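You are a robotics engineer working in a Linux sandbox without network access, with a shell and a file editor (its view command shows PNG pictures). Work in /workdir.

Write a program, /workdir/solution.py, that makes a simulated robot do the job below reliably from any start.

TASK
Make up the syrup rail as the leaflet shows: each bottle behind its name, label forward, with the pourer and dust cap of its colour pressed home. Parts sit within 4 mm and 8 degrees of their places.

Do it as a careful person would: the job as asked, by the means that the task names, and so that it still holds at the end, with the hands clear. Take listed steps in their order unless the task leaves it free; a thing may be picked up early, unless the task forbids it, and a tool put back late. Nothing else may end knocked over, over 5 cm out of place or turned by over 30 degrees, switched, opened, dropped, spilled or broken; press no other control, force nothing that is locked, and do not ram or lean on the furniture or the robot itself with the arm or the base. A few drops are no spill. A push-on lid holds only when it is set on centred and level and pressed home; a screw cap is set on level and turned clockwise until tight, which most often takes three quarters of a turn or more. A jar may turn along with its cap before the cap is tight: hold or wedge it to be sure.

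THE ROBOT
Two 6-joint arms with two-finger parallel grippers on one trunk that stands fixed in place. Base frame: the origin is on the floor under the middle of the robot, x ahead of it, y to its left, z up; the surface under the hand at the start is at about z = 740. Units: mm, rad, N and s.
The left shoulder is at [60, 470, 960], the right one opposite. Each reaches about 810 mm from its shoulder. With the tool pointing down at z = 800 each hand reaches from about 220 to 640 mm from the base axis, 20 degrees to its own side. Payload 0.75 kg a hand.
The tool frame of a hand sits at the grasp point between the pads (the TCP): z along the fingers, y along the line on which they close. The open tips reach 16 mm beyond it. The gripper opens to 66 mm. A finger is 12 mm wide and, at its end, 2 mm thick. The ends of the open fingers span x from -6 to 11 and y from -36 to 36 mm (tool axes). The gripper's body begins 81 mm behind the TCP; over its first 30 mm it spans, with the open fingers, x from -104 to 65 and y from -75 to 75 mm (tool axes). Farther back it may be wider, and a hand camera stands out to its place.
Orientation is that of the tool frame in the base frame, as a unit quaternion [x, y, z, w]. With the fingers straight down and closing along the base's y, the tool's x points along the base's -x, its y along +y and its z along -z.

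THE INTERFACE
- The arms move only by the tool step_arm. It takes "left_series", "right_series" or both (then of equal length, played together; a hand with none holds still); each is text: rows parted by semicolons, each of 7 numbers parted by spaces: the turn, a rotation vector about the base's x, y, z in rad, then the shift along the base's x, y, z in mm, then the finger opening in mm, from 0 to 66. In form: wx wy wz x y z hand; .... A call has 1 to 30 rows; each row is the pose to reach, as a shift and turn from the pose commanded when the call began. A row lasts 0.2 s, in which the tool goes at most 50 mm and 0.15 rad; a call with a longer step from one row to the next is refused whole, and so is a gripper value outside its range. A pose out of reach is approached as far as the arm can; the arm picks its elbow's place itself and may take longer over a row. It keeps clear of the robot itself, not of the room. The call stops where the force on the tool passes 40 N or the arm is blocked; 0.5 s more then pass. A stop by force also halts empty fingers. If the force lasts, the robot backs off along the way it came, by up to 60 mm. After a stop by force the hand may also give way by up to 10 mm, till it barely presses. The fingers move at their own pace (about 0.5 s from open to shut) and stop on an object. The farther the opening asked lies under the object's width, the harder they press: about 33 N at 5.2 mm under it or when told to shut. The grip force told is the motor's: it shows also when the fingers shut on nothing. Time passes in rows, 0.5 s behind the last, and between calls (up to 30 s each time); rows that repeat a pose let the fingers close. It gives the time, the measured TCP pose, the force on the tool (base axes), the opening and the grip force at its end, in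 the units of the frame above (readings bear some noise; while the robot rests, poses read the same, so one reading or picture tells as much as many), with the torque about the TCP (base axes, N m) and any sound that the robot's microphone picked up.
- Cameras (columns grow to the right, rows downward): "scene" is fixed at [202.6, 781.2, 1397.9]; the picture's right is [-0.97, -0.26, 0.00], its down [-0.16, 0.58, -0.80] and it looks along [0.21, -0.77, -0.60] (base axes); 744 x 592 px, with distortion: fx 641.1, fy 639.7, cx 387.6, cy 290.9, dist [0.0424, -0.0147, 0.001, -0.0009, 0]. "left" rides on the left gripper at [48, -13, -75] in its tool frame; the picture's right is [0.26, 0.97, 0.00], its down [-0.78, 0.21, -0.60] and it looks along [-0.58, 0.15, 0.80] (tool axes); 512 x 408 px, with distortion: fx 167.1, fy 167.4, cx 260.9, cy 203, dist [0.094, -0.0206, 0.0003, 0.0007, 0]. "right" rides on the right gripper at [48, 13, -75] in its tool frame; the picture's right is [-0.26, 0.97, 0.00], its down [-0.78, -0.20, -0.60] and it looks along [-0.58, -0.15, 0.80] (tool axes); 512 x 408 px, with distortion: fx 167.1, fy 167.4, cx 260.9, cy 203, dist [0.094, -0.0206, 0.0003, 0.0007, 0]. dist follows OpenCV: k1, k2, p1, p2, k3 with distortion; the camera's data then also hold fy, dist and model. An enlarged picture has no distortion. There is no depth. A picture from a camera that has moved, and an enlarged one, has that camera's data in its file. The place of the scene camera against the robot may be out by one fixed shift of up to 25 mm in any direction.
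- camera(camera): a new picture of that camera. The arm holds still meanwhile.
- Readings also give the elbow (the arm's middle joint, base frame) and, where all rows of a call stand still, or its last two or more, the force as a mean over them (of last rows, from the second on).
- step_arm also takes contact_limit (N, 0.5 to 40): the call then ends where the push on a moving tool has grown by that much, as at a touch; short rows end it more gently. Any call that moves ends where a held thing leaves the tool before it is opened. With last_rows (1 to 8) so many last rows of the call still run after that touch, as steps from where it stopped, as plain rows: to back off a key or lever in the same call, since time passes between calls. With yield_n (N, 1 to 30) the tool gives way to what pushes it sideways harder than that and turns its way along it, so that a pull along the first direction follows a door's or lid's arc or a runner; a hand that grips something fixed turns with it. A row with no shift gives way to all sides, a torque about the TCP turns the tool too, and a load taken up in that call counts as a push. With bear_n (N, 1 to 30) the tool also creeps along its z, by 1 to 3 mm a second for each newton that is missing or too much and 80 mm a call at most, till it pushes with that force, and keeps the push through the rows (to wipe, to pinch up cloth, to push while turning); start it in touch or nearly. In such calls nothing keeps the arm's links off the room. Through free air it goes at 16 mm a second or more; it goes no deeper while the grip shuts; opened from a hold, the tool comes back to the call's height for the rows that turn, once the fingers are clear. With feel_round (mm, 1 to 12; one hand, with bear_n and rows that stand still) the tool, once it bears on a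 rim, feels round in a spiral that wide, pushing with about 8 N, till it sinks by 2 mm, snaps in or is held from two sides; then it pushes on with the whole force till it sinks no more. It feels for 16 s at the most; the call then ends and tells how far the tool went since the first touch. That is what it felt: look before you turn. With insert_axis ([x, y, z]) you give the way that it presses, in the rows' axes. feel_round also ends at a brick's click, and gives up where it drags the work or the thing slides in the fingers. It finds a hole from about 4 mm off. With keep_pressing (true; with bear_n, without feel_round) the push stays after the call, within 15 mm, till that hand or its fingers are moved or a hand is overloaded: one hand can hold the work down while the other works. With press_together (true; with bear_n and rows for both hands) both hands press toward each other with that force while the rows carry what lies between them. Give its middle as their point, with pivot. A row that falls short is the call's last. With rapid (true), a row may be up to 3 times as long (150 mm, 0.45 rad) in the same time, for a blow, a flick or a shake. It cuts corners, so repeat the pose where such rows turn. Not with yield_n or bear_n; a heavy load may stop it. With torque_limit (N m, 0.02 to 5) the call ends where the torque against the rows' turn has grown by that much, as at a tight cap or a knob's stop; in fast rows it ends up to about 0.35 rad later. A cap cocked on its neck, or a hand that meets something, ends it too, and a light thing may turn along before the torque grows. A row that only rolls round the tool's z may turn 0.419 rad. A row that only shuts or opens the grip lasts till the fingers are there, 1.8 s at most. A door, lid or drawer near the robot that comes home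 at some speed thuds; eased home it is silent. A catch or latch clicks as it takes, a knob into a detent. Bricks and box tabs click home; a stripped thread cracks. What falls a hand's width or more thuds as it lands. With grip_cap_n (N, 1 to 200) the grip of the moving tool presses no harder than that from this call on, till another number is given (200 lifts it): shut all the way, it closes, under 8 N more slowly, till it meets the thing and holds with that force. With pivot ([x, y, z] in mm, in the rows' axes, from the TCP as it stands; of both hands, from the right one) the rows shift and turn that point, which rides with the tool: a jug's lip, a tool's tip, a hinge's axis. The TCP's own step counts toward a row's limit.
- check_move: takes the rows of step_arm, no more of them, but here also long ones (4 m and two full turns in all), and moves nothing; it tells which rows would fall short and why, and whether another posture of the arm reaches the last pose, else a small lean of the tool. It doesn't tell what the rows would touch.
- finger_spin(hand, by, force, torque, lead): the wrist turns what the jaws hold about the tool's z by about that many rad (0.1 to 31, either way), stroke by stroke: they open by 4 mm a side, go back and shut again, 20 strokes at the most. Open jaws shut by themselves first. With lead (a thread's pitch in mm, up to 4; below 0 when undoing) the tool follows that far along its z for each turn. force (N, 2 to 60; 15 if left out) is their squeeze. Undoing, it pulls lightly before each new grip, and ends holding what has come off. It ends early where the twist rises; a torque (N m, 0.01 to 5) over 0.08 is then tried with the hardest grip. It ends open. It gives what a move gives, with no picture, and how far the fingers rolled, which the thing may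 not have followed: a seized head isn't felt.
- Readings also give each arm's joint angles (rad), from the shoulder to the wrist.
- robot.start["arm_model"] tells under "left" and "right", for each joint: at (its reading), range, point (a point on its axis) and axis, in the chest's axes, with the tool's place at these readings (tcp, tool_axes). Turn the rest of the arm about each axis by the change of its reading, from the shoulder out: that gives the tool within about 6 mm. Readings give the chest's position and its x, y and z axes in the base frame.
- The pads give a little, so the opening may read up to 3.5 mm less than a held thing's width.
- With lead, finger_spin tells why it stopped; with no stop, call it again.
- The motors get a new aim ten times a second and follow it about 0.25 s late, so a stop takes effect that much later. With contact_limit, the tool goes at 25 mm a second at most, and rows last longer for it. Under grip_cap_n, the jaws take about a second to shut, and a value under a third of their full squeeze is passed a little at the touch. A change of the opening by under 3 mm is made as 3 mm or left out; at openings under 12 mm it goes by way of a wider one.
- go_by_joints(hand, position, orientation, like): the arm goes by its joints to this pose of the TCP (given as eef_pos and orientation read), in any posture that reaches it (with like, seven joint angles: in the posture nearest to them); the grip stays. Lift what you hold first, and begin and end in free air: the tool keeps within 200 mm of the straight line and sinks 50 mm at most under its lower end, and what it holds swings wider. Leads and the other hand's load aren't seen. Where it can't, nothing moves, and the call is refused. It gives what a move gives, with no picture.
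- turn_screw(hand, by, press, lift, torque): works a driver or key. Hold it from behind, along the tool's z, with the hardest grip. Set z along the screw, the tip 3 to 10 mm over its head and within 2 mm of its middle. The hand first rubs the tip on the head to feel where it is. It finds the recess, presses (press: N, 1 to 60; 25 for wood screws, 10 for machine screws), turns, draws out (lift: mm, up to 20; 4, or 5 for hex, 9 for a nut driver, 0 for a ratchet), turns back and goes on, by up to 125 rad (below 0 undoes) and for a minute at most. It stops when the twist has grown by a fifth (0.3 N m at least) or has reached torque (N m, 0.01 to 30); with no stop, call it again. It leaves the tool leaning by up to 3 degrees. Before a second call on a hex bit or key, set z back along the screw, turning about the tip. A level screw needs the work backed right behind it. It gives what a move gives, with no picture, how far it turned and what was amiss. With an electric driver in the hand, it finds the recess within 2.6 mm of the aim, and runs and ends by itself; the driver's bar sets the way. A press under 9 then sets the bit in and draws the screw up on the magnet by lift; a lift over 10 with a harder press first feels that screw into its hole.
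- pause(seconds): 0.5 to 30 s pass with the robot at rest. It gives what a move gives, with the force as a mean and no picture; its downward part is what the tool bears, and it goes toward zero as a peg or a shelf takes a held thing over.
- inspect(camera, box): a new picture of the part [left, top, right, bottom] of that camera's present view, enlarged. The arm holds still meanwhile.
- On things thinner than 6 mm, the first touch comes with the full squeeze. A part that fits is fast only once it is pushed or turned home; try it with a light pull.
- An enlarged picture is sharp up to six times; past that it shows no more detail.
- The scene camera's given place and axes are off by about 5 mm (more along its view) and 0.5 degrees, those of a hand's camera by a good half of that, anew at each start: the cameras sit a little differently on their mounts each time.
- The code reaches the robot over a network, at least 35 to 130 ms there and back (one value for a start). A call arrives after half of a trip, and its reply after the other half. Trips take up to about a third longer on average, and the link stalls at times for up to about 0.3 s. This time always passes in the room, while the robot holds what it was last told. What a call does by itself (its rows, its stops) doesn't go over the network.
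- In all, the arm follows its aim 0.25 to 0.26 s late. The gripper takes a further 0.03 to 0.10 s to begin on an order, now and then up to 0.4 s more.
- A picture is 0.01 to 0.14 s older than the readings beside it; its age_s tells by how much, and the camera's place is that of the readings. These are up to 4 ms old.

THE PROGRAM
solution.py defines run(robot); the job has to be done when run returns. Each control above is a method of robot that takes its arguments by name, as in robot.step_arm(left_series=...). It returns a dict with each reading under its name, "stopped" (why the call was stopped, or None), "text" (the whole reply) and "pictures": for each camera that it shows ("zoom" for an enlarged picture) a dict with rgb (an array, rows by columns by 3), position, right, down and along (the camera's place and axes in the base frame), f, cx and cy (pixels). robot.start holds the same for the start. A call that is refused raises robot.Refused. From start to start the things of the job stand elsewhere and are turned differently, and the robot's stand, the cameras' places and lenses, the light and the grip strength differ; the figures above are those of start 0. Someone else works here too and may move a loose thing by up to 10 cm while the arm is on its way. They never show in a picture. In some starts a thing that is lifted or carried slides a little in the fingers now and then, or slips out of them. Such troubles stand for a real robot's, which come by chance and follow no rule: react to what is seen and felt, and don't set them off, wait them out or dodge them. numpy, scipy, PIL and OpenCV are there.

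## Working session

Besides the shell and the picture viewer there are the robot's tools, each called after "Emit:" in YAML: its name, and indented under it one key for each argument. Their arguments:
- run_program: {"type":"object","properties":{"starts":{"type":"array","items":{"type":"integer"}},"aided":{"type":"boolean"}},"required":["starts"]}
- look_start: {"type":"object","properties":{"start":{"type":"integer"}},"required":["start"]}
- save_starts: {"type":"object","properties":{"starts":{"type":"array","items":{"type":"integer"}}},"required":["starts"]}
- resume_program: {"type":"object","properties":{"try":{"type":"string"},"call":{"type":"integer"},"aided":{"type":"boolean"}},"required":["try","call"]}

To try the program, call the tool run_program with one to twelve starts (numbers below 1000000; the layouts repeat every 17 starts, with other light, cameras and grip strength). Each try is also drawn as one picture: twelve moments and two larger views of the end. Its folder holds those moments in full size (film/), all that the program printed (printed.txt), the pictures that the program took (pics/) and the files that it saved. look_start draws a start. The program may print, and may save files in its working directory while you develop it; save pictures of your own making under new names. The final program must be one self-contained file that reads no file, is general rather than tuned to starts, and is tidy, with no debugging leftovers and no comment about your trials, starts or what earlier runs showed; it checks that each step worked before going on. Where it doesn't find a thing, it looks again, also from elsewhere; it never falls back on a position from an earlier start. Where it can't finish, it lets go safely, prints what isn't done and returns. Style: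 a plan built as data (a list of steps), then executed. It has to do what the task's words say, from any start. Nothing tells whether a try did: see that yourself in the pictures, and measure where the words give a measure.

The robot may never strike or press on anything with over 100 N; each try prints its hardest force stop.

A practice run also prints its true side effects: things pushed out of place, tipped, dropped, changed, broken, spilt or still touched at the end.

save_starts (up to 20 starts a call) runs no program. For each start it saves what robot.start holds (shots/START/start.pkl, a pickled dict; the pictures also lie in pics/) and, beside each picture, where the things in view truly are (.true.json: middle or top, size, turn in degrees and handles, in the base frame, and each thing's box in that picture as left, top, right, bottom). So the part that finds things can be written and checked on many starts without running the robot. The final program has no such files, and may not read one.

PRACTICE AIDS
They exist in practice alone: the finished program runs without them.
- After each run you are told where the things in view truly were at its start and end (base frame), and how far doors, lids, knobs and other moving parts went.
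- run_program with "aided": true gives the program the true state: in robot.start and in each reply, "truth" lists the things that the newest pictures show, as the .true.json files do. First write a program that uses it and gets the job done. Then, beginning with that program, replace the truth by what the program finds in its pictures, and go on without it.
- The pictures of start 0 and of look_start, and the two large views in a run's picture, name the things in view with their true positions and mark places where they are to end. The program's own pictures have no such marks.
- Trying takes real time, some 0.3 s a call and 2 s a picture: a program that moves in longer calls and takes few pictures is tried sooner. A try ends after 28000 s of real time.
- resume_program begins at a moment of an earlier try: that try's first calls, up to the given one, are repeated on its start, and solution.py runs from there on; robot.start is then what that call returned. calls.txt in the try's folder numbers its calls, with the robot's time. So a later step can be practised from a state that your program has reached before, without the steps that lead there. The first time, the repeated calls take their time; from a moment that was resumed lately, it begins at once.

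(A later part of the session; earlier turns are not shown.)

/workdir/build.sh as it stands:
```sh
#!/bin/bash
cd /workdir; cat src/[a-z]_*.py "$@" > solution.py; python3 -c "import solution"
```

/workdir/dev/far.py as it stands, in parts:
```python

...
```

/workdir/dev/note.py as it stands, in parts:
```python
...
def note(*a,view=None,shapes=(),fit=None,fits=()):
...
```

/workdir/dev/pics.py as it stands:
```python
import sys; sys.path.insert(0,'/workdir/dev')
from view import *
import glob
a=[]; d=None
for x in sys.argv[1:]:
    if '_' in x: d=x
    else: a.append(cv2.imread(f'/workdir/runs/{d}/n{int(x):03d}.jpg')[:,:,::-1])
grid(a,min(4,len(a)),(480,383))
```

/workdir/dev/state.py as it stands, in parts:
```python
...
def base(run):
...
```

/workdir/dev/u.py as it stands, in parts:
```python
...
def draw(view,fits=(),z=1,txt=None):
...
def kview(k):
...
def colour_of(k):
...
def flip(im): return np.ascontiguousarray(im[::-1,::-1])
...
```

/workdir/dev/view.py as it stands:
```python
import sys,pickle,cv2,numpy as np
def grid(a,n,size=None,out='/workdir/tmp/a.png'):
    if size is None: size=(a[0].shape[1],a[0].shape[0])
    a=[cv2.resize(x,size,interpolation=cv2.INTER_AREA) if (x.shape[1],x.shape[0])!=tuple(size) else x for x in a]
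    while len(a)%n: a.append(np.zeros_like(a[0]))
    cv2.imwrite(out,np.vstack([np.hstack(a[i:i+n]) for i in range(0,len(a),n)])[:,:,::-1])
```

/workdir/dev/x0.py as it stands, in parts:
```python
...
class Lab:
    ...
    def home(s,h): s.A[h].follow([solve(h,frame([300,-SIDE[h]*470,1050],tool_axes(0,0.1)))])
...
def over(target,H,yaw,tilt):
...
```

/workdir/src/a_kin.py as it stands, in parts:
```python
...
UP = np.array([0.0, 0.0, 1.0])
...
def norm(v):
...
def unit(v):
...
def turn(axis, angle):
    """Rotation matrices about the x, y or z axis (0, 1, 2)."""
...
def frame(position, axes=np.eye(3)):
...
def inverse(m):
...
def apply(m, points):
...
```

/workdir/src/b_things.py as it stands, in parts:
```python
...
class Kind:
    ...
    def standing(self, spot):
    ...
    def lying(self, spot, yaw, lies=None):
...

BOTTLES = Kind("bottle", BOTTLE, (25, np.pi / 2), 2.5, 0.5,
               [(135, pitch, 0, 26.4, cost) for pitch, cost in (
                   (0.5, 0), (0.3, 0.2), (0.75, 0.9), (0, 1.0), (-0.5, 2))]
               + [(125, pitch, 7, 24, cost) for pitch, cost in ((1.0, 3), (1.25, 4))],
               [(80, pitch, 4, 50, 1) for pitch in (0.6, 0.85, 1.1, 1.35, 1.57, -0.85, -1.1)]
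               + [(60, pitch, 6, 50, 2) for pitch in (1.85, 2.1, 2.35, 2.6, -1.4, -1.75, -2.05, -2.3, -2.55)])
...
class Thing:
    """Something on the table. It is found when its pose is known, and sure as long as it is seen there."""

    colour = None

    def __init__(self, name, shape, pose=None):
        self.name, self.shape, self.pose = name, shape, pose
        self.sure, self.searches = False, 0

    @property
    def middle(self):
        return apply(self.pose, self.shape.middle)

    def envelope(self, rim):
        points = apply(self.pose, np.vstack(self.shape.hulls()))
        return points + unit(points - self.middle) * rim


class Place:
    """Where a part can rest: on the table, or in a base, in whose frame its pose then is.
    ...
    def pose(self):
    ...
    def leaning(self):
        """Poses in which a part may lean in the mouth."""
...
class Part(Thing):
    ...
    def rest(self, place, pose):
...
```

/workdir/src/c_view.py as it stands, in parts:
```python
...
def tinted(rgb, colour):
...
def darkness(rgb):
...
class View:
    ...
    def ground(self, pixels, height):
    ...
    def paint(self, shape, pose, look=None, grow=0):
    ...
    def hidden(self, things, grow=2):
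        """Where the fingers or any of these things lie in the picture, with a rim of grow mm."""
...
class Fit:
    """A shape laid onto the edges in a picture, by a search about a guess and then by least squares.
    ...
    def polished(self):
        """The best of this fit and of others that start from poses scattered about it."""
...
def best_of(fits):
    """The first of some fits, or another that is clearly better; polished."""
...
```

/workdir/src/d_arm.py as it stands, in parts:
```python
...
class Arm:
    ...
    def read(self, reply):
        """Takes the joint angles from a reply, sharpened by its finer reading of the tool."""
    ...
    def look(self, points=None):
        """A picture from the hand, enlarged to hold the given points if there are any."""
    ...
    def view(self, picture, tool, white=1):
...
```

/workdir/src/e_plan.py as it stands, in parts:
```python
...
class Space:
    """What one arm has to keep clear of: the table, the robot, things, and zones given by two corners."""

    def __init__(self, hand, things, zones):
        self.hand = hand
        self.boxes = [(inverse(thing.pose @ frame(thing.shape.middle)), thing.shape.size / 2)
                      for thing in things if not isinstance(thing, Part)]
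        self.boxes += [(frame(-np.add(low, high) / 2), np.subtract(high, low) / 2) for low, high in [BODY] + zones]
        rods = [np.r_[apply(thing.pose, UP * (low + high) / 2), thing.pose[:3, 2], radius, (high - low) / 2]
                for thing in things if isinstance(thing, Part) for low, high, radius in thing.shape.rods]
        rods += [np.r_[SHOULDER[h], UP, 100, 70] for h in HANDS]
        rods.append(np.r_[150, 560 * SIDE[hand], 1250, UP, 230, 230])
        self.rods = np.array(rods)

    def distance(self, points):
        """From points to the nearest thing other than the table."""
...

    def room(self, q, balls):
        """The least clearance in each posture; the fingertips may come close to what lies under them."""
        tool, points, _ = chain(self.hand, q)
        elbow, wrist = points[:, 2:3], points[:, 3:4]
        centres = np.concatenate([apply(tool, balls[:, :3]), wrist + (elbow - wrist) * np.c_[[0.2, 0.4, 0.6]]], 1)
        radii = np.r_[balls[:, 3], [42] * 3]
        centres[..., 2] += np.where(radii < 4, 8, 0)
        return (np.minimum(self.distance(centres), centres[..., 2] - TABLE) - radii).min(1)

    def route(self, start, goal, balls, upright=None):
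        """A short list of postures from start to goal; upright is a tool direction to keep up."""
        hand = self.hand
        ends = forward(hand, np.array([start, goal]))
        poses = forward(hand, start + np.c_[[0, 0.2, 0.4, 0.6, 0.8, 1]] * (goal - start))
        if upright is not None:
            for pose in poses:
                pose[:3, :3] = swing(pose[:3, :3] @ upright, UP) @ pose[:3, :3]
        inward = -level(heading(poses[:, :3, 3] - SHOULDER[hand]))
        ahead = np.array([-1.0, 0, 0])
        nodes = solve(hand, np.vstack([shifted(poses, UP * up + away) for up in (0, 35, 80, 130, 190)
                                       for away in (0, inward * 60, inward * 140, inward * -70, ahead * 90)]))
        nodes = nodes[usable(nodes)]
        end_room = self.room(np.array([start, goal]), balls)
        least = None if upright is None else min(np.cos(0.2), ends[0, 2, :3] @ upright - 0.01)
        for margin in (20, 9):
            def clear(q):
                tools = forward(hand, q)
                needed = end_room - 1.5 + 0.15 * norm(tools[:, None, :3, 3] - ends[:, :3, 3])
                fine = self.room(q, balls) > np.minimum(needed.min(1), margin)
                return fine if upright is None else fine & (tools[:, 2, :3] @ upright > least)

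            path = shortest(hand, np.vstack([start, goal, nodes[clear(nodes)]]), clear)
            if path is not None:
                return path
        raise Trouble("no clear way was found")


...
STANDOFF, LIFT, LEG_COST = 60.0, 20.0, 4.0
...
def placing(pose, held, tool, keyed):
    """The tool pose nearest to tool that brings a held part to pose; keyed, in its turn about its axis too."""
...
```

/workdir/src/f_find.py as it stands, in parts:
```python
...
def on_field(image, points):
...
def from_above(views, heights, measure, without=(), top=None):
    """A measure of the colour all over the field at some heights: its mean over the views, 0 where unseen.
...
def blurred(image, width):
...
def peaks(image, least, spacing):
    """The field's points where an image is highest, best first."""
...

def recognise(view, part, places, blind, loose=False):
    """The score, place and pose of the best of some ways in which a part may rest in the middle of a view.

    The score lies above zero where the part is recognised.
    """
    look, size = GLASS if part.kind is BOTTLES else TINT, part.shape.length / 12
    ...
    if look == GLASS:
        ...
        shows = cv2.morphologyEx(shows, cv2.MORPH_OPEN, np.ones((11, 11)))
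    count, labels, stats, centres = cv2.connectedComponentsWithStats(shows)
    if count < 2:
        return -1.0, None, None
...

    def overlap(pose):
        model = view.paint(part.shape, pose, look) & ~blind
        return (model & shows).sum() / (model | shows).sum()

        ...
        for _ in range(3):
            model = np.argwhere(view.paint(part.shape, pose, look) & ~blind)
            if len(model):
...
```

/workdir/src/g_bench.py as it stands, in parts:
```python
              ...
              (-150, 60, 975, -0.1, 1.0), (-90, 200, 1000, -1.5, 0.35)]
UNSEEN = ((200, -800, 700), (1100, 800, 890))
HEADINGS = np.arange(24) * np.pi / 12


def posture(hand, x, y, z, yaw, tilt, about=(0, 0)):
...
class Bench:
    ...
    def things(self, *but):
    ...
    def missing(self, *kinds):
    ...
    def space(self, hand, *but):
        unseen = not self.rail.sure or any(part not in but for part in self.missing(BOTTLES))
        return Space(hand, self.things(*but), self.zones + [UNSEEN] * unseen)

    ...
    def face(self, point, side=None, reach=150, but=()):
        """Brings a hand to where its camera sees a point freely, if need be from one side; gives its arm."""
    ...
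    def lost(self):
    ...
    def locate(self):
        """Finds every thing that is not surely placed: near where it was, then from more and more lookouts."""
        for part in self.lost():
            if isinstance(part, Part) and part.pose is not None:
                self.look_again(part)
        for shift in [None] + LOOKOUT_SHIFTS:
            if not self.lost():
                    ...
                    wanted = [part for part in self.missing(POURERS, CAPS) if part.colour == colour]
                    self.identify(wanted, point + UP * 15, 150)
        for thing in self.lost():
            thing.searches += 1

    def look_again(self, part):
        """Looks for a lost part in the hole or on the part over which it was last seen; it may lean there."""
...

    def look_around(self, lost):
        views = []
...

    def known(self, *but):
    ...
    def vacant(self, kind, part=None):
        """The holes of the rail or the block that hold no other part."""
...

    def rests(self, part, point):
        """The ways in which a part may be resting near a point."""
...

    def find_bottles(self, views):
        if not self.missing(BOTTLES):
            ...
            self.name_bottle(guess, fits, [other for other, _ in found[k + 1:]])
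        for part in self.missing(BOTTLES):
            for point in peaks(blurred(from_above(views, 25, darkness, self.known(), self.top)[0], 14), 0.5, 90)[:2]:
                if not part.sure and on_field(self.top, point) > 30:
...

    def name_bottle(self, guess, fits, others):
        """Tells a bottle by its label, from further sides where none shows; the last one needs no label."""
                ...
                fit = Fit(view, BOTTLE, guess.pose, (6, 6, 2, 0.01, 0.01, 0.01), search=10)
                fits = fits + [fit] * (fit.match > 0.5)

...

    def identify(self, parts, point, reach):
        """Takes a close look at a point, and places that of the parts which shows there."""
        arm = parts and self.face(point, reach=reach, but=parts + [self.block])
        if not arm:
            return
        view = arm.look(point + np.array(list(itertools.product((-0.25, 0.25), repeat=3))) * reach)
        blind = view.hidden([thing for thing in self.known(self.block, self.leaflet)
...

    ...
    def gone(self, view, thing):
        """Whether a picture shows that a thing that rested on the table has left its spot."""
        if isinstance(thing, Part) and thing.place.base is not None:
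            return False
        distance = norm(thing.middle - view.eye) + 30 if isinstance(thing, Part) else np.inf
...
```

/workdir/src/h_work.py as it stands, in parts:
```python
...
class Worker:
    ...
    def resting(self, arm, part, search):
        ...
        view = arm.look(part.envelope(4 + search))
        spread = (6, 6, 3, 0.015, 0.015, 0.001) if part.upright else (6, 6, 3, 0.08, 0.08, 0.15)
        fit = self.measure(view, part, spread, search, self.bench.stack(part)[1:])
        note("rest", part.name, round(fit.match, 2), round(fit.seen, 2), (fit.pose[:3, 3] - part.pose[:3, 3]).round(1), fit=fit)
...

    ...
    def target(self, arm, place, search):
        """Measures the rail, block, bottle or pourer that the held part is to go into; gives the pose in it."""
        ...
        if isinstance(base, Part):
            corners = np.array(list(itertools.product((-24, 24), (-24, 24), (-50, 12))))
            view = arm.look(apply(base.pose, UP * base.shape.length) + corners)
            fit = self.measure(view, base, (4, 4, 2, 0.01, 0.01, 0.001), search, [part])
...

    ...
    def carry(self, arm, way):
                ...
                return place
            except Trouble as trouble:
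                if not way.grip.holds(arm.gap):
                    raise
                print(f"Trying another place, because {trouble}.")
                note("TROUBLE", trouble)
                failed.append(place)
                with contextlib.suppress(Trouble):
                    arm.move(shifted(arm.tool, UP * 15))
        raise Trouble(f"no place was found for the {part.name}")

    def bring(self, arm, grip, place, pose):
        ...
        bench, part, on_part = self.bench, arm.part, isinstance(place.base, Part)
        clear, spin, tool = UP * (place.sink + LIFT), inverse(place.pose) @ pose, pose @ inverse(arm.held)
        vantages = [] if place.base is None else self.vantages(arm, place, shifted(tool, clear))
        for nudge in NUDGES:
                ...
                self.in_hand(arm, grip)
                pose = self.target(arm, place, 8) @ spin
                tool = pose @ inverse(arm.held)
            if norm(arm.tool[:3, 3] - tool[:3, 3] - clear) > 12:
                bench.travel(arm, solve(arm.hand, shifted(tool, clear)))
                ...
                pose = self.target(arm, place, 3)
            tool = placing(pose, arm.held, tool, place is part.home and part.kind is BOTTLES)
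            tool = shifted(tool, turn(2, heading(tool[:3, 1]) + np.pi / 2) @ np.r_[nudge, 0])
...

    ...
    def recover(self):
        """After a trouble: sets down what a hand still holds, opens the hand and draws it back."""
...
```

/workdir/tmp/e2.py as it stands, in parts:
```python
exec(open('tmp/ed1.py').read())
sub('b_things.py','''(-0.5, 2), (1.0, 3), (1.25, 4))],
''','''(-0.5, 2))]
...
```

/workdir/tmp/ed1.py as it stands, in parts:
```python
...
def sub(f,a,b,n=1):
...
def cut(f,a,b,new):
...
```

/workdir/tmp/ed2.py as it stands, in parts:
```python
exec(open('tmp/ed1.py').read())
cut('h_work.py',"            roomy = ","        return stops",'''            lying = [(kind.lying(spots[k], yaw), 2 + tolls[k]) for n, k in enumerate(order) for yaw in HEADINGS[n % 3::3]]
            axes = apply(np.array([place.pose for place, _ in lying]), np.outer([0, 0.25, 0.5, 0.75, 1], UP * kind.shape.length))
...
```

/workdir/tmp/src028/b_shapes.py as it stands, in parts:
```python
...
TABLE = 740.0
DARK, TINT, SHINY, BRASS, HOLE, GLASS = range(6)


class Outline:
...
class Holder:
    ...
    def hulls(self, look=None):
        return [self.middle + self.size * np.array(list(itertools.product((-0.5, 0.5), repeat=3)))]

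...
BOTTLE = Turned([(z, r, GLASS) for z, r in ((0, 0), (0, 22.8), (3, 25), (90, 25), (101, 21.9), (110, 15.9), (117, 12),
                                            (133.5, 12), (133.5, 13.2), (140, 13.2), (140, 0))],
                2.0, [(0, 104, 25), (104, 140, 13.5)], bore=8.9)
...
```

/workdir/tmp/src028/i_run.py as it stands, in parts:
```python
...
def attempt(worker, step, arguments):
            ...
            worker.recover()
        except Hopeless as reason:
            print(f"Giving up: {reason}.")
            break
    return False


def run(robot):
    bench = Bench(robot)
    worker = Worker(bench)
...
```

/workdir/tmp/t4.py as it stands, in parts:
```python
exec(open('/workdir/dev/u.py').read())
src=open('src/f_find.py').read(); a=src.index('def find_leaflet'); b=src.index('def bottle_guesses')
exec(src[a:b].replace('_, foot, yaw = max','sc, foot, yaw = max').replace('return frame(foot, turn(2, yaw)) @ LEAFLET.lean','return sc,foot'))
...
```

View /workdir/tmp/a.png

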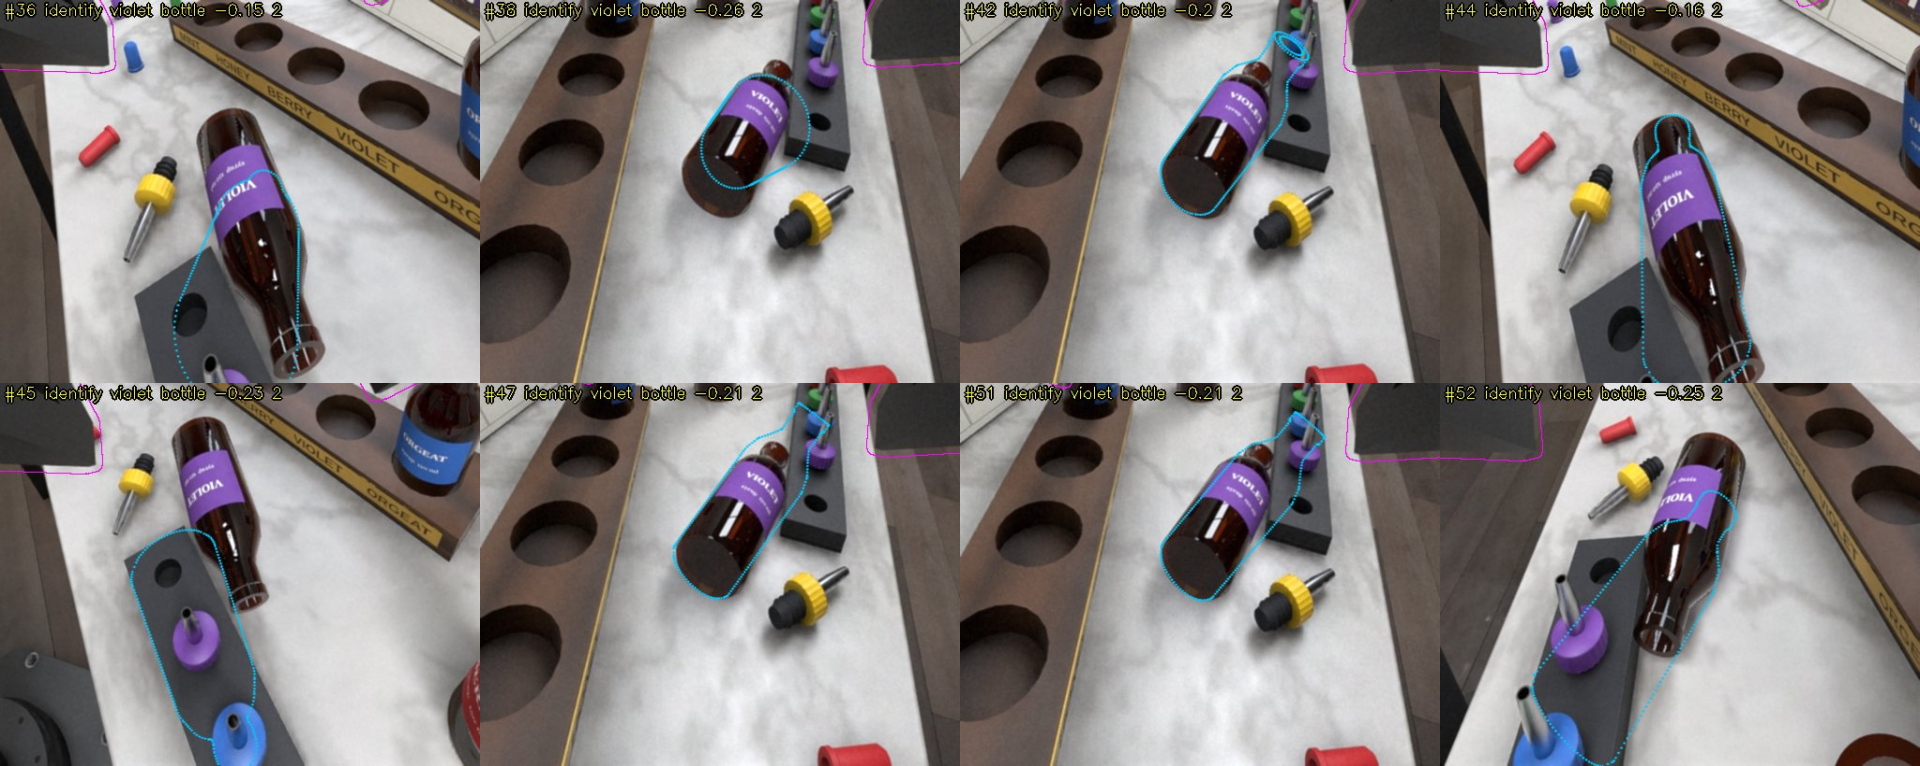

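```bash
cd /workdir && cat > dev/fallen.py <<'E'
exec(open('/workdir/dev/u.py').read())
import os,re
# collects identify pictures of bottles with the true place at that time
out=[]
for d in sorted(glob.glob('/workdir/runs/0[23]*_start*')):
    if not os.path.exists(d+'/keep.pkl') or not os.path.exists(d+'/log.txt'): continue
    L=[l.split() for l in open(d+'/log.txt') if re.match(r'\d+ identify \w+ bottle',l)]
    if not L: continue
    K=pickle.load(open(d+'/keep.pkl','rb'))
    if len(K)<7 or not K[6] or K[5] is None: continue
    H=K[6]; keep={k['n']:k for k in K[1]}; rail=K[5]['rail']
    r=[h for h in H if h[1]=='bottle rail'][0]; W=rail@inverse(frame(np.r_[r[2][:2],772],turn(2,np.radians(r[3]))))
    n=0
    for l in L:
        t=float(l[0]); name=l[2]+' bottle'; k=keep[int(l[-1][1:])]
        c=apply(W,[h for h in H if h[1]==name and h[0]<=t+1][-1][2]); v=kview(k)
        p=v.ground(v.size/2,765); off=norm((p-c)[:2])
        if off>130:
            n+=1
            if n>2: continue
        out.append(dict(run=os.path.basename(d),k=k,c=c,off=off,old=float(l[4])))
pickle.dump(out,open('/workdir/tmp/fallen.pkl','wb'))
print(len(out),sum(o['off']<130 for o in out))
for o in out:
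    if o['off']<130: print(o['run'],o['k']['n'],o['c'].round(),round(o['off']),o['old'],end=' | ')
E
OMP_NUM_THREADS=1 python3 dev/fallen.py
```

```text
62 40
025_start18 15 [627. 247. 765.] 62 0.8 | 025_start22 46 [ 748. -165.  763.] 66 0.14 | 025_start22 48 [ 748. -165.  763.] 62 0.28 | 025_start22 50 [ 748. -165.  763.] 58 0.25 | 025_start22 51 [ 748. -165.  763.] 49 0.34 | 025_start22 53 [ 748. -165.  763.] 69 0.13 | 025_start22 55 [ 748. -165.  763.] 62 0.27 | 025_start22 56 [ 748. -165.  763.] 57 0.33 | 025_start22 58 [ 748. -165.  763.] 45 0.33 | 026_start18 14 [637. 225. 763.] 60 0.76 | 026_start18 71 [637. 225. 763.] 58 0.9 | 026_start27 29 [384. 301. 763.] 40 0.79 | 026_start28 34 [406.  65. 776.] 8 0.61 | 026_start31 40 [ 646. -377.  763.] 35 0.74 | 026_start31 43 [ 645. -378.  763.] 41 0.73 | 026_start31 46 [ 644. -379.  763.] 41 0.73 | 030_start56 43 [ 746. -199.  763.] 40 0.17 | 030_start56 51 [ 746. -199.  763.] 35 0.22 | 030_start56 52 [ 746. -199.  763.] 36 0.19 | 030_start56 53 [ 746. -199.  763.] 35 0.19 | 030_start56 54 [ 746. -199.  763.] 36 0.2 | 031_start52 36 [ 463. -123.  763.] 20 -0.15 | 031_start52 38 [ 463. -123.  763.] 70 -0.26 | 031_start52 42 [ 463. -123.  763.] 70 -0.2 | 031_start52 44 [ 463. -123.  763.] 25 -0.16 | 031_start52 45 [ 463. -123.  763.] 51 -0.23 | 031_start52 47 [ 463. -123.  763.] 70 -0.21 | 031_start52 51 [ 463. -123.  763.] 70 -0.21 | 031_start52 52 [ 463. -123.  763.] 34 -0.25 | 031_start52 53 [ 463. -123.  763.] 38 -0.24 | 031_start52 54 [ 463. -123.  763.] 58 0.08 | 031_start56 40 [412. 150. 779.] 21 0.15 | 031_start56 43 [412. 150. 779.] 21 0.33 | 031_start56 57 [407. 150. 778.] 22 0.33 | 031_start59 25 [ 529. -383.  779.] 6 0.14 | 031_start59 28 [ 529. -383.  779.] 25 0.2 | 031_start60 35 [ 665. -168.  790.] 39 0.22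 | 031_start60 81 [ 665. -168.  790.] 21 0.22 | 031_start60 83 [ 665. -168.  790.] 20 0.13 | 031_start60 84 [ 665. -168.  790.] 23 0.15 | 
```

```bash
cd /workdir && cat > dev/fallen2.py <<'E'
exec(open('/workdir/dev/u.py').read())
O=pickle.load(open('tmp/fallen.pkl','rb'))
def sprawled(view, point, colour):
    shows = (darkness(view.rgb) > 0) | tinted(view.rgb, colour)
    def score(fit):
        model = view.paint(BOTTLE, fit.pose) & fit.open
        return fit.match * (shows & model).sum() / max(model.sum(), 1) * min(fit.seen / 0.7, 1)
    poses = [BOTTLES.lying(point, yaw, lies).pose for lies in ((25, np.pi/2), (45, 1.9)) for yaw in np.arange(36)*np.pi/18]
    fits = [Fit(view, BOTTLE, pose, (50, 50, 8, .2, .2, .3), search=70) for pose in poses]
    fits.sort(key=lambda f:-score(f))
    fits=[f.polished() for f in fits[:4]]
    f=max(fits,key=score)
    return score(f),f
sel=O[int(sys.argv[1])::2]; R=[]
for o in sel:
    if o['run'] in('025_start22','030_start56','026_start31') and o['k']['n'] not in(46,48,43,40): continue
    v=kview(o['k']); t=time.time()
    s,f=sprawled(v,v.ground(v.size/2,765),colour_of(o['k']))
    print(o['run'],o['k']['n'],round(o['off']),o['old'],'->',round(s,2),round(f.match,2),round(f.seen,2),(apply(f.pose,BOTTLE.middle)-o['c']).round(),round(np.degrees(np.arccos(f.pose[2,2]))),round(time.time()-t),flush=True)
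E
(OMP_NUM_THREADS=1 python3 dev/fallen2.py 0 > tmp/f0.txt & OMP_NUM_THREADS=1 python3 dev/fallen2.py 1 > tmp/f1.txt; wait); cat tmp/f0.txt tmp/f1.txt | sort -k3 -n
```

```text
031_start59 25 6 0.14 -> 0.77 0.81 1.0 [-2.  2. -2.] 105 9
026_start28 34 8 0.61 -> 0.81 0.85 1.0 [ 0. -0.  1.] 80 8
031_start52 36 20 -0.15 -> 0.81 0.85 1.0 [-0.  0.  1.] 92 8
031_start60 83 20 0.13 -> 0.61 0.63 1.0 [ 3.  5. -5.] 107 10
031_start56 40 21 0.15 -> 0.8 0.83 1.0 [ -2.   8. -14.] 113 8
031_start56 43 21 0.33 -> 0.77 0.8 1.0 [-1.  5. -6.] 109 10
031_start60 81 21 0.22 -> 0.63 0.65 1.0 [  4.  10. -11.] 102 10
031_start56 57 22 0.33 -> 0.8 0.82 1.0 [ -2.   8. -15.] 106 9
031_start60 84 23 0.15 -> 0.62 0.64 1.0 [ 1.  5. -5.] 102 10
031_start52 44 25 -0.16 -> 0.82 0.86 0.85 [-1. -0.  1.] 92 9
031_start59 28 25 0.2 -> 0.68 0.71 1.0 [-2.  1. -2.] 105 10
031_start52 52 34 -0.25 -> 0.7 0.74 1.0 [-2. -0. -0.] 92 10
026_start31 40 35 0.74 -> 0.81 0.84 1.0 [ 3.  1. -1.] 93 8
031_start52 53 38 -0.24 -> 0.71 0.75 1.0 [-2.  1. -1.] 92 10
031_start60 35 39 0.22 -> 0.82 0.87 1.0 [-1.  3.  4.] 104 8
026_start27 29 40 0.79 -> 0.84 0.89 1.0 [-0.  1. -2.] 91 8
030_start56 43 40 0.17 -> 0.73 0.77 1.0 [-0. -1.  0.] 89 9
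026_start31 43 41 0.73 -> 0.8 0.84 1.0 [ 2.  1. -0.] 91 8
026_start31 46 41 0.73 -> 0.84 0.88 1.0 [ 3.  1. -0.] 91 8
031_start52 45 51 -0.23 -> 0.81 0.85 1.0 [-1.  2. -1.] 93 8
026_start18 71 58 0.9 -> 0.99 1.0 1.0 [2. 1. 1.] 91 7
031_start52 54 58 0.08 -> 0.78 0.85 0.67 [-2.  4. -3.] 91 9
026_start18 14 60 0.76 -> 0.75 0.78 1.0 [ 3. -2.  1.] 86 9
025_start18 15 62 0.8 -> 0.62 0.63 1.0 [ 7. -4. -3.] 90 9
025_start22 48 62 0.28 -> 0.87 0.88 1.0 [ 1. -2.  4.] 91 8
025_start22 46 66 0.14 -> 0.96 0.97 1.0 [ 2. -2.  1.] 90 8
031_start52 38 70 -0.26 -> 0.91 0.95 1.0 [ 0. -1.  0.] 92 9
031_start52 42 70 -0.2 -> 0.88 0.92 1.0 [ 1. -0.  0.] 92 9
031_start52 47 70 -0.21 -> 0.92 0.96 1.0 [ 0. -1.  0.] 91 9
031_start52 51 70 -0.21 -> 0.87 0.91 1.0 [ 0. -1.  1.] 92 9
026_start19 18 171 0.03 -> 0.29 0.32 1.0 [188. 106. 791.] 86 9
026_start18 70 185 0.02 -> 0.29 0.39 0.73 [ 155. -144.  -14.] 98 9
026_start18 13 188 0.02 -> 0.6 0.6 1.0 [126. -83.  26.] 110 9
025_start18 14 203 0.01 -> 0.59 0.59 1.0 [ 140. -110.   17.] 114 9
026_start19 19 245 0.01 -> 0.41 0.5 1.0 [105. 125. 779.] 100 9
030_start60 48 259 -0.47 -> 0.4 0.4 0.94 [231.  93.  17.] 85 9
030_start60 47 261 -0.45 -> 0.59 0.59 0.95 [182. 139.  33.] 101 9
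031_start53 36 340 -0.42 -> 0.53 0.54 1.0 [335. 175.  22.] 91 10
031_start53 35 341 -0.47 -> 0.58 0.58 0.91 [331. 197.  24.] 90 10
031_start51 27 370 -0.46 -> 0.61 0.61 1.0 [354. 252.   8.] 86 10
026_start27 28 387 0.02 -> 0.51 0.51 0.79 [397. -20.  71.] 92 9
031_start51 28 388 -0.47 -> 0.49 0.49 1.0 [352. 202.   9.] 91 9
031_start58 34 393 -0.47 -> 0.53 0.53 1.0 [345. 203.  17.] 91 10
031_start60 34 394 -0.45 -> 0.6 0.6 0.85 [111. 365.  73.] 100 9
031_start58 35 401 -0.47 -> 0.66 0.66 0.7 [350. 334.  13.] 91 10
026_start28 33 416 0.01 -> 0.62 0.7 0.62 [428. 217.  50.] 90 10
031_start52 37 468 -0.48 -> 0.43 0.45 1.0 [329. 250.  50.] 100 9
031_start52 39 471 -0.48 -> 0.4 0.45 1.0 [315. 272.  57.] 99 9
031_start63 36 520 -0.39 -> 0.53 0.54 1.0 [337. 462.  -9.] 91 10
031_start63 35 595 -0.48 -> 0.62 0.72 0.62 [331. 619.  -3.] 91 10
```

```bash
cd /workdir && cp -r src tmp/src031 && cat tmp/ed1.py | head -20 && cat > tmp/e40.py <<'E'
exec(open('tmp/ed1.py').read())
# --- finder
cut('f_find.py','def recognise(view','    count, labels, stats, centres','''def find_fallen(view, point, blind):
    """The score and fit of a bottle near a point: standing, lying, propped up or lying on the rail."""
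    def score(fit):
        model = view.paint(BOTTLE, fit.pose) & fit.open
        return fit.match * min(fit.seen / 0.7, 1) * (view.rgb[model].min(1) < 0.35).sum() / (model.sum() + 1)

    places = [BOTTLES.standing(point)] + [BOTTLES.lying(point, yaw, lies) for yaw in np.arange(36) * np.pi / 18
                                          for lies in (BOTTLES.lies, (42, 1.9), (55, np.pi / 2))]
    fits = [Fit(view, BOTTLE, place.pose, (50, 50, 8, 0.2, 0.2, 0.3), search=70, blind=blind) for place in places]
    fit = max((fit.polished() for fit in sorted(fits, key=score)[-4:]), key=score)
    return score(fit), fit


def recognise(view, part, places, blind, loose=False):
    """The score, place and pose of the best of some ways in which a pourer or cap may rest in the middle of a view.

    The score lies above zero where the part is recognised.
    """
    shows, size = np.uint8(tinted(view.rgb, part.colour) & ~blind), part.shape.length / 12
''')
sub('f_find.py','model = view.paint(part.shape, pose, look) & ~blind\n','model = view.paint(part.shape, pose, TINT) & ~blind\n')
sub('f_find.py','np.argwhere(view.paint(part.shape, pose, look) & ~blind)','np.argwhere(view.paint(part.shape, pose, TINT) & ~blind)')
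# --- bench
sub('g_bench.py','UNSEEN = ((200, -800, 700), (1100, 800, 890))\n','')
sub('g_bench.py','return Space(hand, self.things(*but), self.zones + [UNSEEN] * unseen)','return Space(hand, self.things(*but), self.zones, UNSEEN if unseen else -np.inf)')
sub('g_bench.py','HEADINGS = np.arange(24) * np.pi / 12\n','HEADINGS = np.arange(24) * np.pi / 12\nUNSEEN = TABLE + 150\n')
cut('g_bench.py','        for part in self.lost():\n            if isinstance(part, Part)','        for shift in [None]','''        self.look_in_holes(70)
''')
sub('g_bench.py','''        for thing in self.lost():
            thing.searches += 1
''','''        self.look_in_holes(np.inf)
        for thing in self.lost():
            thing.searches += 1
''')
cut('g_bench.py','    def look_again(self, part):','    def look_around','''    def look_in_holes(self, within):
        """Looks for each lost part in the holes and on the part that lie so near to where it was last seen."""
        for part in [part for part in self.lost() if isinstance(part, Part) and part.pose is not None]:
            for place in self.seats(part, part.pose[:3, 3], within):
                if not part.sure:
                    self.look_in(part, place)

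    def look_in(self, part, place):
        """Takes a close look whether a part sits in a place, or leans in its mouth."""
        probe = Thing("", part.shape, place.pose)
        arm = self.face(probe.middle, None, 110 + part.shape.length / 2, [part])
        if not arm:
            return
        view = arm.look(probe.envelope(25))
        blind = view.hidden([other for other in self.known() if isinstance(other, Part) and other is not place.base
                             and norm(other.middle - view.eye) < norm(probe.middle - view.eye)])
        fits = [Fit(view, part.shape, place.pose, (5, 0.02), part.colour, 10, blind, place.sunk)]
        if fits[0].match < 0.8:
            fits += [Fit(view, part.shape, pose, (5, 0.08), part.colour, 8, blind, place.sunk)
                     for pose in place.leaning()]
        fit = best_of(fits)
        note("again", part.name, round(fit.match, 2), round(np.degrees(np.arccos(fit.pose[2, 2]))), fit=fit)
        if fit.match > 0.65 and fit.seen > 0.4:
            part.rest(place if fit.pose[2, 2] > np.cos(0.07) else place.rim, fit.pose)
            part.doubt = np.pi

''')
cut('g_bench.py','    def rests(self, part, point):','    def find_bottles','''    def seats(self, part, point, within):
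        """The holes and the part near a point that a part may sit in or on, the nearest first."""
        places = self.vacant(part.kind, part) + [part.home] * (part.kind is not BOTTLES and part.home.base.seated)
        distances = {place: norm(place.pose[:2, 3] - point[:2]) for place in places}
        return sorted((place for place in places if distances[place] < within), key=distances.get)

    def rests(self, part, point):
        """The ways in which a part may be resting near a point."""
        lying = [part.kind.lying(point, yaw) for yaw in HEADINGS]
        return self.seats(part, point, 25) or [part.kind.standing(point)] + lying

''')
cut('g_bench.py','        for part in self.missing(BOTTLES):\n            for point in peaks','    def name_bottle','''        dark = peaks(blurred(from_above(views, 25, darkness, self.known(), self.top)[0], 14), 0.5, 90)
        last = [part.middle for part in self.missing(BOTTLES) if part.pose is not None]
        for point in last + [point for point in dark if on_field(self.top, point) > 30][:3]:
            if self.missing(BOTTLES):
                self.pick_out_bottle(np.r_[point[:2], TABLE + 30])

    def pick_out_bottle(self, point):
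        """Takes a close look near a point for a missing bottle that may have fallen over."""
        wanted = self.missing(BOTTLES)
        arm = self.face(point, reach=260, but=wanted + [self.block])
        if not arm:
            return
        view = arm.look(point + CORNERS * (90, 90, 40))
        score, fit = find_fallen(view, point, view.hidden([thing for thing in self.known() if thing.shape is BOTTLE]))
        note("fallen", round(score, 2), round(fit.match, 2), apply(fit.pose, BOTTLE.middle).round(), round(np.degrees(np.arccos(fit.pose[2, 2]))), fit=fit)
        if score > BOTTLES.likeness:
            model = view.paint(BOTTLE, fit.pose) & fit.open
            part = max(wanted, key=lambda part: tinted(view.rgb[model], part.colour).sum())
            place = self.rests(part, fit.pose[:3, 3])[0] if fit.pose[2, 2] > 0.9 else Place(fit.pose)
            part.rest(place, place.pose)
            part.doubt = np.pi

''')
sub('g_bench.py','fits = fits + [fit] * (fit.match > 0.5)','fits = fits + ([fit] if fit.match > 0.5 else [])')
sub('g_bench.py','self.identify(wanted, point + UP * 15, 150)','self.identify(wanted, point + UP * 15)')
sub('g_bench.py','def identify(self, parts, point, reach):\n        """Takes a close look at a point, and places that of the parts which shows there."""\n        arm = parts and self.face(point, reach=reach, but','def identify(self, parts, point):\n        """Takes a close look at a point, and places that of some pourers and caps which shows there."""\n        arm = parts and self.face(point, but')
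sub('g_bench.py','arm.look(point + np.array(list(itertools.product((-0.25, 0.25), repeat=3))) * reach)','arm.look(point + CORNERS * 38)')
sub('g_bench.py','if isinstance(thing, Part) and thing.place.base is not None:\n            return False','if isinstance(thing, Part) and (thing.place.base is not None or thing.propped):\n            return False')
sub('b_shapes.py','DARK, TINT, SHINY, BRASS, HOLE, GLASS = range(6)\n','DARK, TINT, SHINY, BRASS, HOLE, GLASS = range(6)\nCORNERS = np.array(list(itertools.product((-1, 1), repeat=3)))\n')
sub('b_shapes.py','self.size * np.array(list(itertools.product((-0.5, 0.5), repeat=3)))]','CORNERS * self.size / 2]')
sub('b_things.py','''    @property
    def twist(self):''','''    @property
    def propped(self):
        return not self.upright and self.middle[2] > TABLE + self.kind.lies[0] + 5

    @property
    def twist(self):''')
# --- planner
sub('e_plan.py','''    """What one arm has to keep clear of: the table, the robot, things, and zones given by two corners."""

    def __init__(self, hand, things, zones):
        self.hand = hand''','''    """What one arm has to keep clear of: the table, the robot, things, and zones given by two corners.

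    Things that have not been found may reach up to the height unseen.
    """

    def __init__(self, hand, things, zones, unseen=-np.inf):
        self.hand, self.unseen = hand, unseen''')
cut('e_plan.py','    def room(self, q, balls):','        tool, points, _ = chain','''    def room(self, q, balls):
        return self.rooms(q, balls).min(1)

    def rooms(self, q, balls):
        """The least clearance in each posture from what is known, and from what is unseen.

        The fingertips may come close to what lies under them.
        """
''')
sub('e_plan.py','''        return (np.minimum(self.distance(centres), centres[..., 2] - TABLE) - radii).min(1)
''','''        known = np.minimum(self.distance(centres), centres[..., 2] - TABLE)
        return np.c_[(known - radii).min(1), (centres[..., 2] - self.unseen - radii).min(1)]
''')
sub('e_plan.py','end_room = self.room(np.array([start, goal]), balls)','end_rooms = self.rooms(np.array([start, goal]), balls)')
sub('e_plan.py','min(np.cos(0.2), ends[0, 2, :3] @ upright - 0.01)','min(np.cos(0.2), *(ends[:, 2, :3] @ upright - 0.01))')
sub('e_plan.py','''                needed = end_room - 1.5 + 0.15 * norm(tools[:, None, :3, 3] - ends[:, :3, 3])
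                fine = self.room(q, balls) > np.minimum(needed.min(1), margin)''','''                needed = end_rooms - 1.5 + 0.15 * norm(tools[:, None, :3, 3] - ends[:, :3, 3])[..., None]
                fine = (self.rooms(q, balls) > np.minimum(needed.min(1), margin)).all(1)''')
# --- worker
sub('h_work.py','''        spread = (6, 6, 3, 0.015, 0.015, 0.001) if part.upright else (6, 6, 3, 0.08, 0.08, 0.15)
''','''        spread = (6, 6, 9 if part.propped else 3) + ((0.015, 0.015, 0.001) if part.upright else (0.08, 0.08, 0.15))
''')
sub('h_work.py','''            corners = np.array(list(itertools.product((-24, 24), (-24, 24), (-50, 12))))
            view = arm.look(apply(base.pose, UP * base.shape.length) + corners)''','''            view = arm.look(apply(base.pose, UP * (base.shape.length - 19)) + CORNERS * (24, 24, 31))''')
sub('h_work.py','''        clear, spin, tool = UP * (place.sink + LIFT), inverse(place.pose) @ pose, pose @ inverse(arm.held)
''','''        keyed = place is part.home and part.kind is BOTTLES
        clear, tool = UP * (place.sink + LIFT), pose @ inverse(arm.held)
''')
sub('h_work.py','''                pose = self.target(arm, place, 8) @ spin
                tool = pose @ inverse(arm.held)
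''','''                pose = self.target(arm, place, 8)
                tool = placing(pose, arm.held, tool, keyed)
''')
sub('h_work.py','tool = placing(pose, arm.held, tool, place is part.home and part.kind is BOTTLES)','tool = placing(pose, arm.held, tool, keyed)')
sub('i_run.py','''        except Trouble as trouble:
            print(f"Trouble: {trouble}.")
            note("TROUBLE", trouble)
            worker.recover()
        except Hopeless as reason:
            print(f"Giving up: {reason}.")
            break
''','''        except Hopeless as reason:
            print(f"Giving up: {reason}.")
            break
        except Exception as trouble:
            print(f"Trouble: {trouble}.")
            note("TROUBLE", trouble if isinstance(trouble, Trouble) else "CRASH " + traceback.format_exc())
            worker.recover()
''')
E
python3 tmp/e40.py && ./build.sh dev/note.py && grep -n "GLASS" src/*.py | cut -c1-140; awk 'length>120 && !/note\(/ {print FILENAME": "FNR}' src/*.py
```

```text
import re
def sub(f,a,b,n=1):
    s=open('src/'+f).read(); assert s.count(a)>=1,(f,a); assert n==0 or s.count(a)==n,(f,a,s.count(a)); open('src/'+f,'w').write(s.replace(a,b))
def cut(f,a,b,new):
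    s=open('src/'+f).read(); i=s.index(a); j=s.index(b,i) if b else len(s); open('src/'+f,'w').write(s[:i]+new+s[j:])
src/b_shapes.py:5:DARK, TINT, SHINY, BRASS, HOLE, GLASS = range(6)
src/b_shapes.py:159:BOTTLE = Turned([(z, r, GLASS) for z, r in ((0, 0), (0, 22.8), (3, 25), (90, 25), (101, 21.9), (110, 15.9), (117, 12),
```

```bash
cd /workdir && python3 - <<'E'
exec(open('tmp/ed1.py').read())
sub('g_bench.py','''        places = self.vacant(part.kind, part) + [part.home] * (part.kind is not BOTTLES and part.home.base.seated)
''','''        places = self.vacant(part.kind, part)
        if part.kind is not BOTTLES and part.home.base.seated:
            places.append(part.home)
''')
s=open('dev/fallen2.py').read()
i=s.index('def sprawled'); j=s.index('sel=')
open('dev/fallen2.py','w').write(s[:i]+'sprawled=lambda v,p,c:find_fallen(v,p,False)\n'+s[j:])
E
./build.sh dev/note.py dev/far.py; (OMP_NUM_THREADS=1 python3 dev/fallen2.py 0 > tmp/f0.txt & OMP_NUM_THREADS=1 python3 dev/fallen2.py 1 > tmp/f1.txt; wait); cat tmp/f0.txt tmp/f1.txt | sort -k3 -n | awk '{printf "%s:%s:%s ", $2,$3,$6}'
```

```text
25:6:0.7 34:8:0.65 36:20:0.58 83:20:0.51 40:21:0.76 43:21:0.75 81:21:0.49 57:22:0.76 84:23:0.48 44:25:0.6 28:25:0.62 52:34:0.51 40:35:0.7 53:38:0.52 35:39:0.66 29:40:0.59 43:40:0.67 43:41:0.7 46:41:0.72 45:51:0.56 71:58:0.77 54:58:0.6 14:60:0.66 15:62:0.82 48:62:0.81 46:66:0.88 38:70:0.69 42:70:0.67 47:70:0.7 51:70:0.67 18:171:0.08 70:185:0.09 13:188:0.61 14:203:0.6 19:245:0.02 48:259:0.33 47:261:0.35 36:340:0.06 35:341:0.08 27:370:0.12 28:387:0.35 28:388:0.17 34:393:0.07 34:394:0.35 35:401:0.03 33:416:0.24 37:468:0.18 39:471:0.2 36:520:0.11 35:595:0.19 
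```

```bash
cd /workdir && python3 dev/pics.py 026_start18 13 025_start18 14 031_start60 81 84
```

```text
(no output)
```

View /workdir/tmp/a.png

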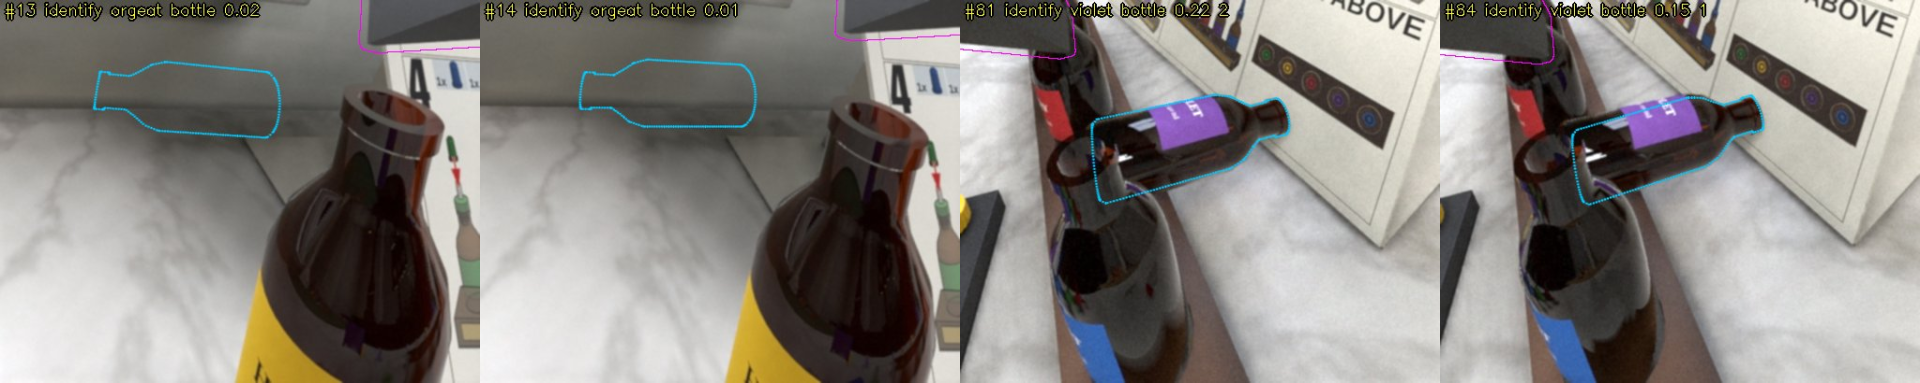

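```bash
cd /workdir && cat > tmp/t1.py <<'E'
exec(open('/workdir/dev/u.py').read())
O=pickle.load(open('tmp/fallen.pkl','rb')); a=[]
for o in O:
    if (o['run'],o['k']['n']) in(('026_start18',13),('031_start52',52),('030_start60',47),('031_start60',84)):
        v=kview(o['k']); s,f=find_fallen(v,v.ground(v.size/2,765),False); a.append(flip(draw(v,[f]))); print(o['run'],s,f.match,np.percentile(v.rgb[v.paint(BOTTLE,f.pose)].min(1),[10,30,50,70,90]))
grid(a,4,(480,383))
E
OMP_NUM_THREADS=1 python3 tmp/t1.py
```

```text
026_start18 0.6097047475169686 0.6097560975609756 [0.   0.04 0.06 0.09 0.15]
030_start60 0.3529638154638155 0.5897435897435898 [0.25 0.29 0.33 0.38 0.47]
031_start52 0.5060396891944771 0.7378277153558053 [0.04 0.1  0.17 0.38 0.49]
031_start60 0.48306664415286876 0.5301204819277109 [0.02 0.13 0.19 0.24 0.33]
```

View /workdir/tmp/a.png

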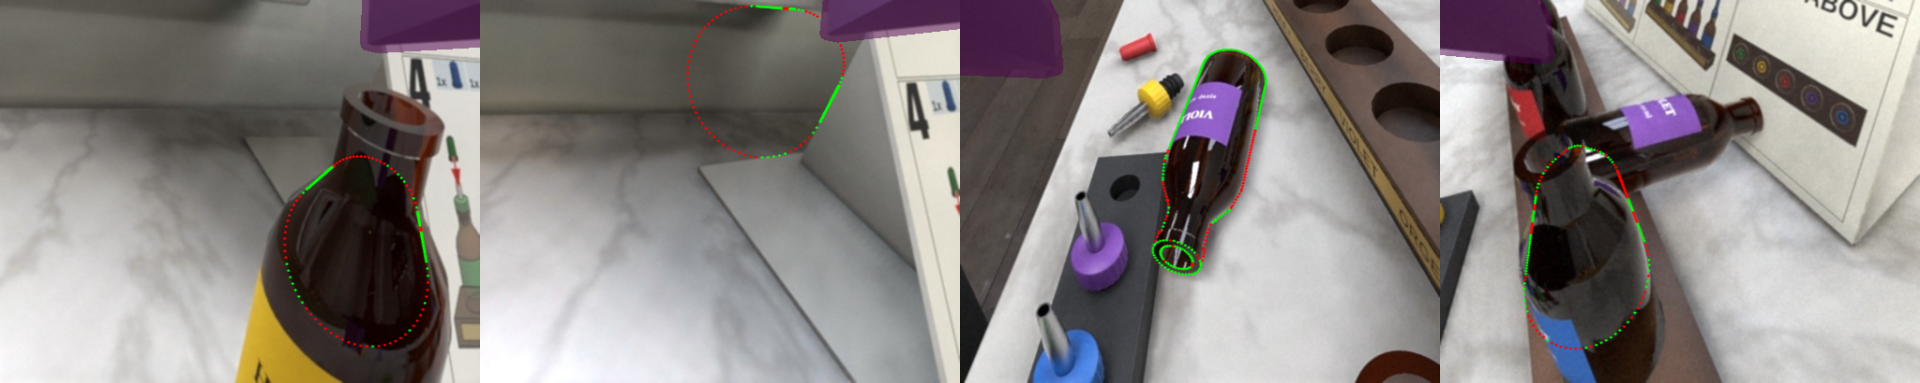

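```bash
cd /workdir && python3 - <<'E'
exec(open('tmp/ed1.py').read())
sub('f_find.py','''        model = view.paint(BOTTLE, fit.pose) & fit.open
        return fit.match * min(fit.seen / 0.7, 1) * (view.rgb[model].min(1) < 0.35).sum() / (model.sum() + 1)
''','''        tones = view.rgb[view.paint(BOTTLE, fit.pose) & fit.open].min(1)
        broadside = norm(np.cross(fit.pose[:3, 2], unit(apply(fit.pose, BOTTLE.middle) - view.eye)))
        shares = np.array([(tones < 0.3).sum() / (len(tones) + 1), fit.seen, broadside])
        return fit.match * np.minimum(shares / 0.6, 1).prod()
''')
sub('b_things.py','2.5, 0.5,\n','2.5, 0.58,\n')
E
./build.sh dev/note.py dev/far.py; (OMP_NUM_THREADS=1 python3 dev/fallen2.py 0 > tmp/f0.txt & OMP_NUM_THREADS=1 python3 dev/fallen2.py 1 > tmp/f1.txt; wait); cat tmp/f0.txt tmp/f1.txt | sort -k3 -n | awk '{printf "%s:%s:%s ", $2,$3,$6}'
```

```text
25:6:0.81 34:8:0.85 36:20:0.85 83:20:0.64 40:21:0.83 43:21:0.82 81:21:0.67 57:22:0.82 84:23:0.65 44:25:0.86 28:25:0.71 52:34:0.74 40:35:0.84 53:38:0.75 35:39:0.83 29:40:0.85 43:40:0.78 43:41:0.84 46:41:0.88 45:51:0.85 71:58:1.0 54:58:0.83 14:60:0.78 15:62:0.91 48:62:0.89 46:66:0.96 38:70:0.96 42:70:0.92 47:70:0.96 51:70:0.92 18:171:0.07 70:185:0.07 13:188:0.47 14:203:0.48 19:245:0.01 48:259:0.21 47:261:0.21 36:340:0.08 35:341:0.09 27:370:0.11 28:387:0.3 28:388:0.13 34:393:0.04 34:394:0.21 35:401:0.03 33:416:0.15 37:468:0.28 39:471:0.29 36:520:0.16 35:595:0.09 
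```

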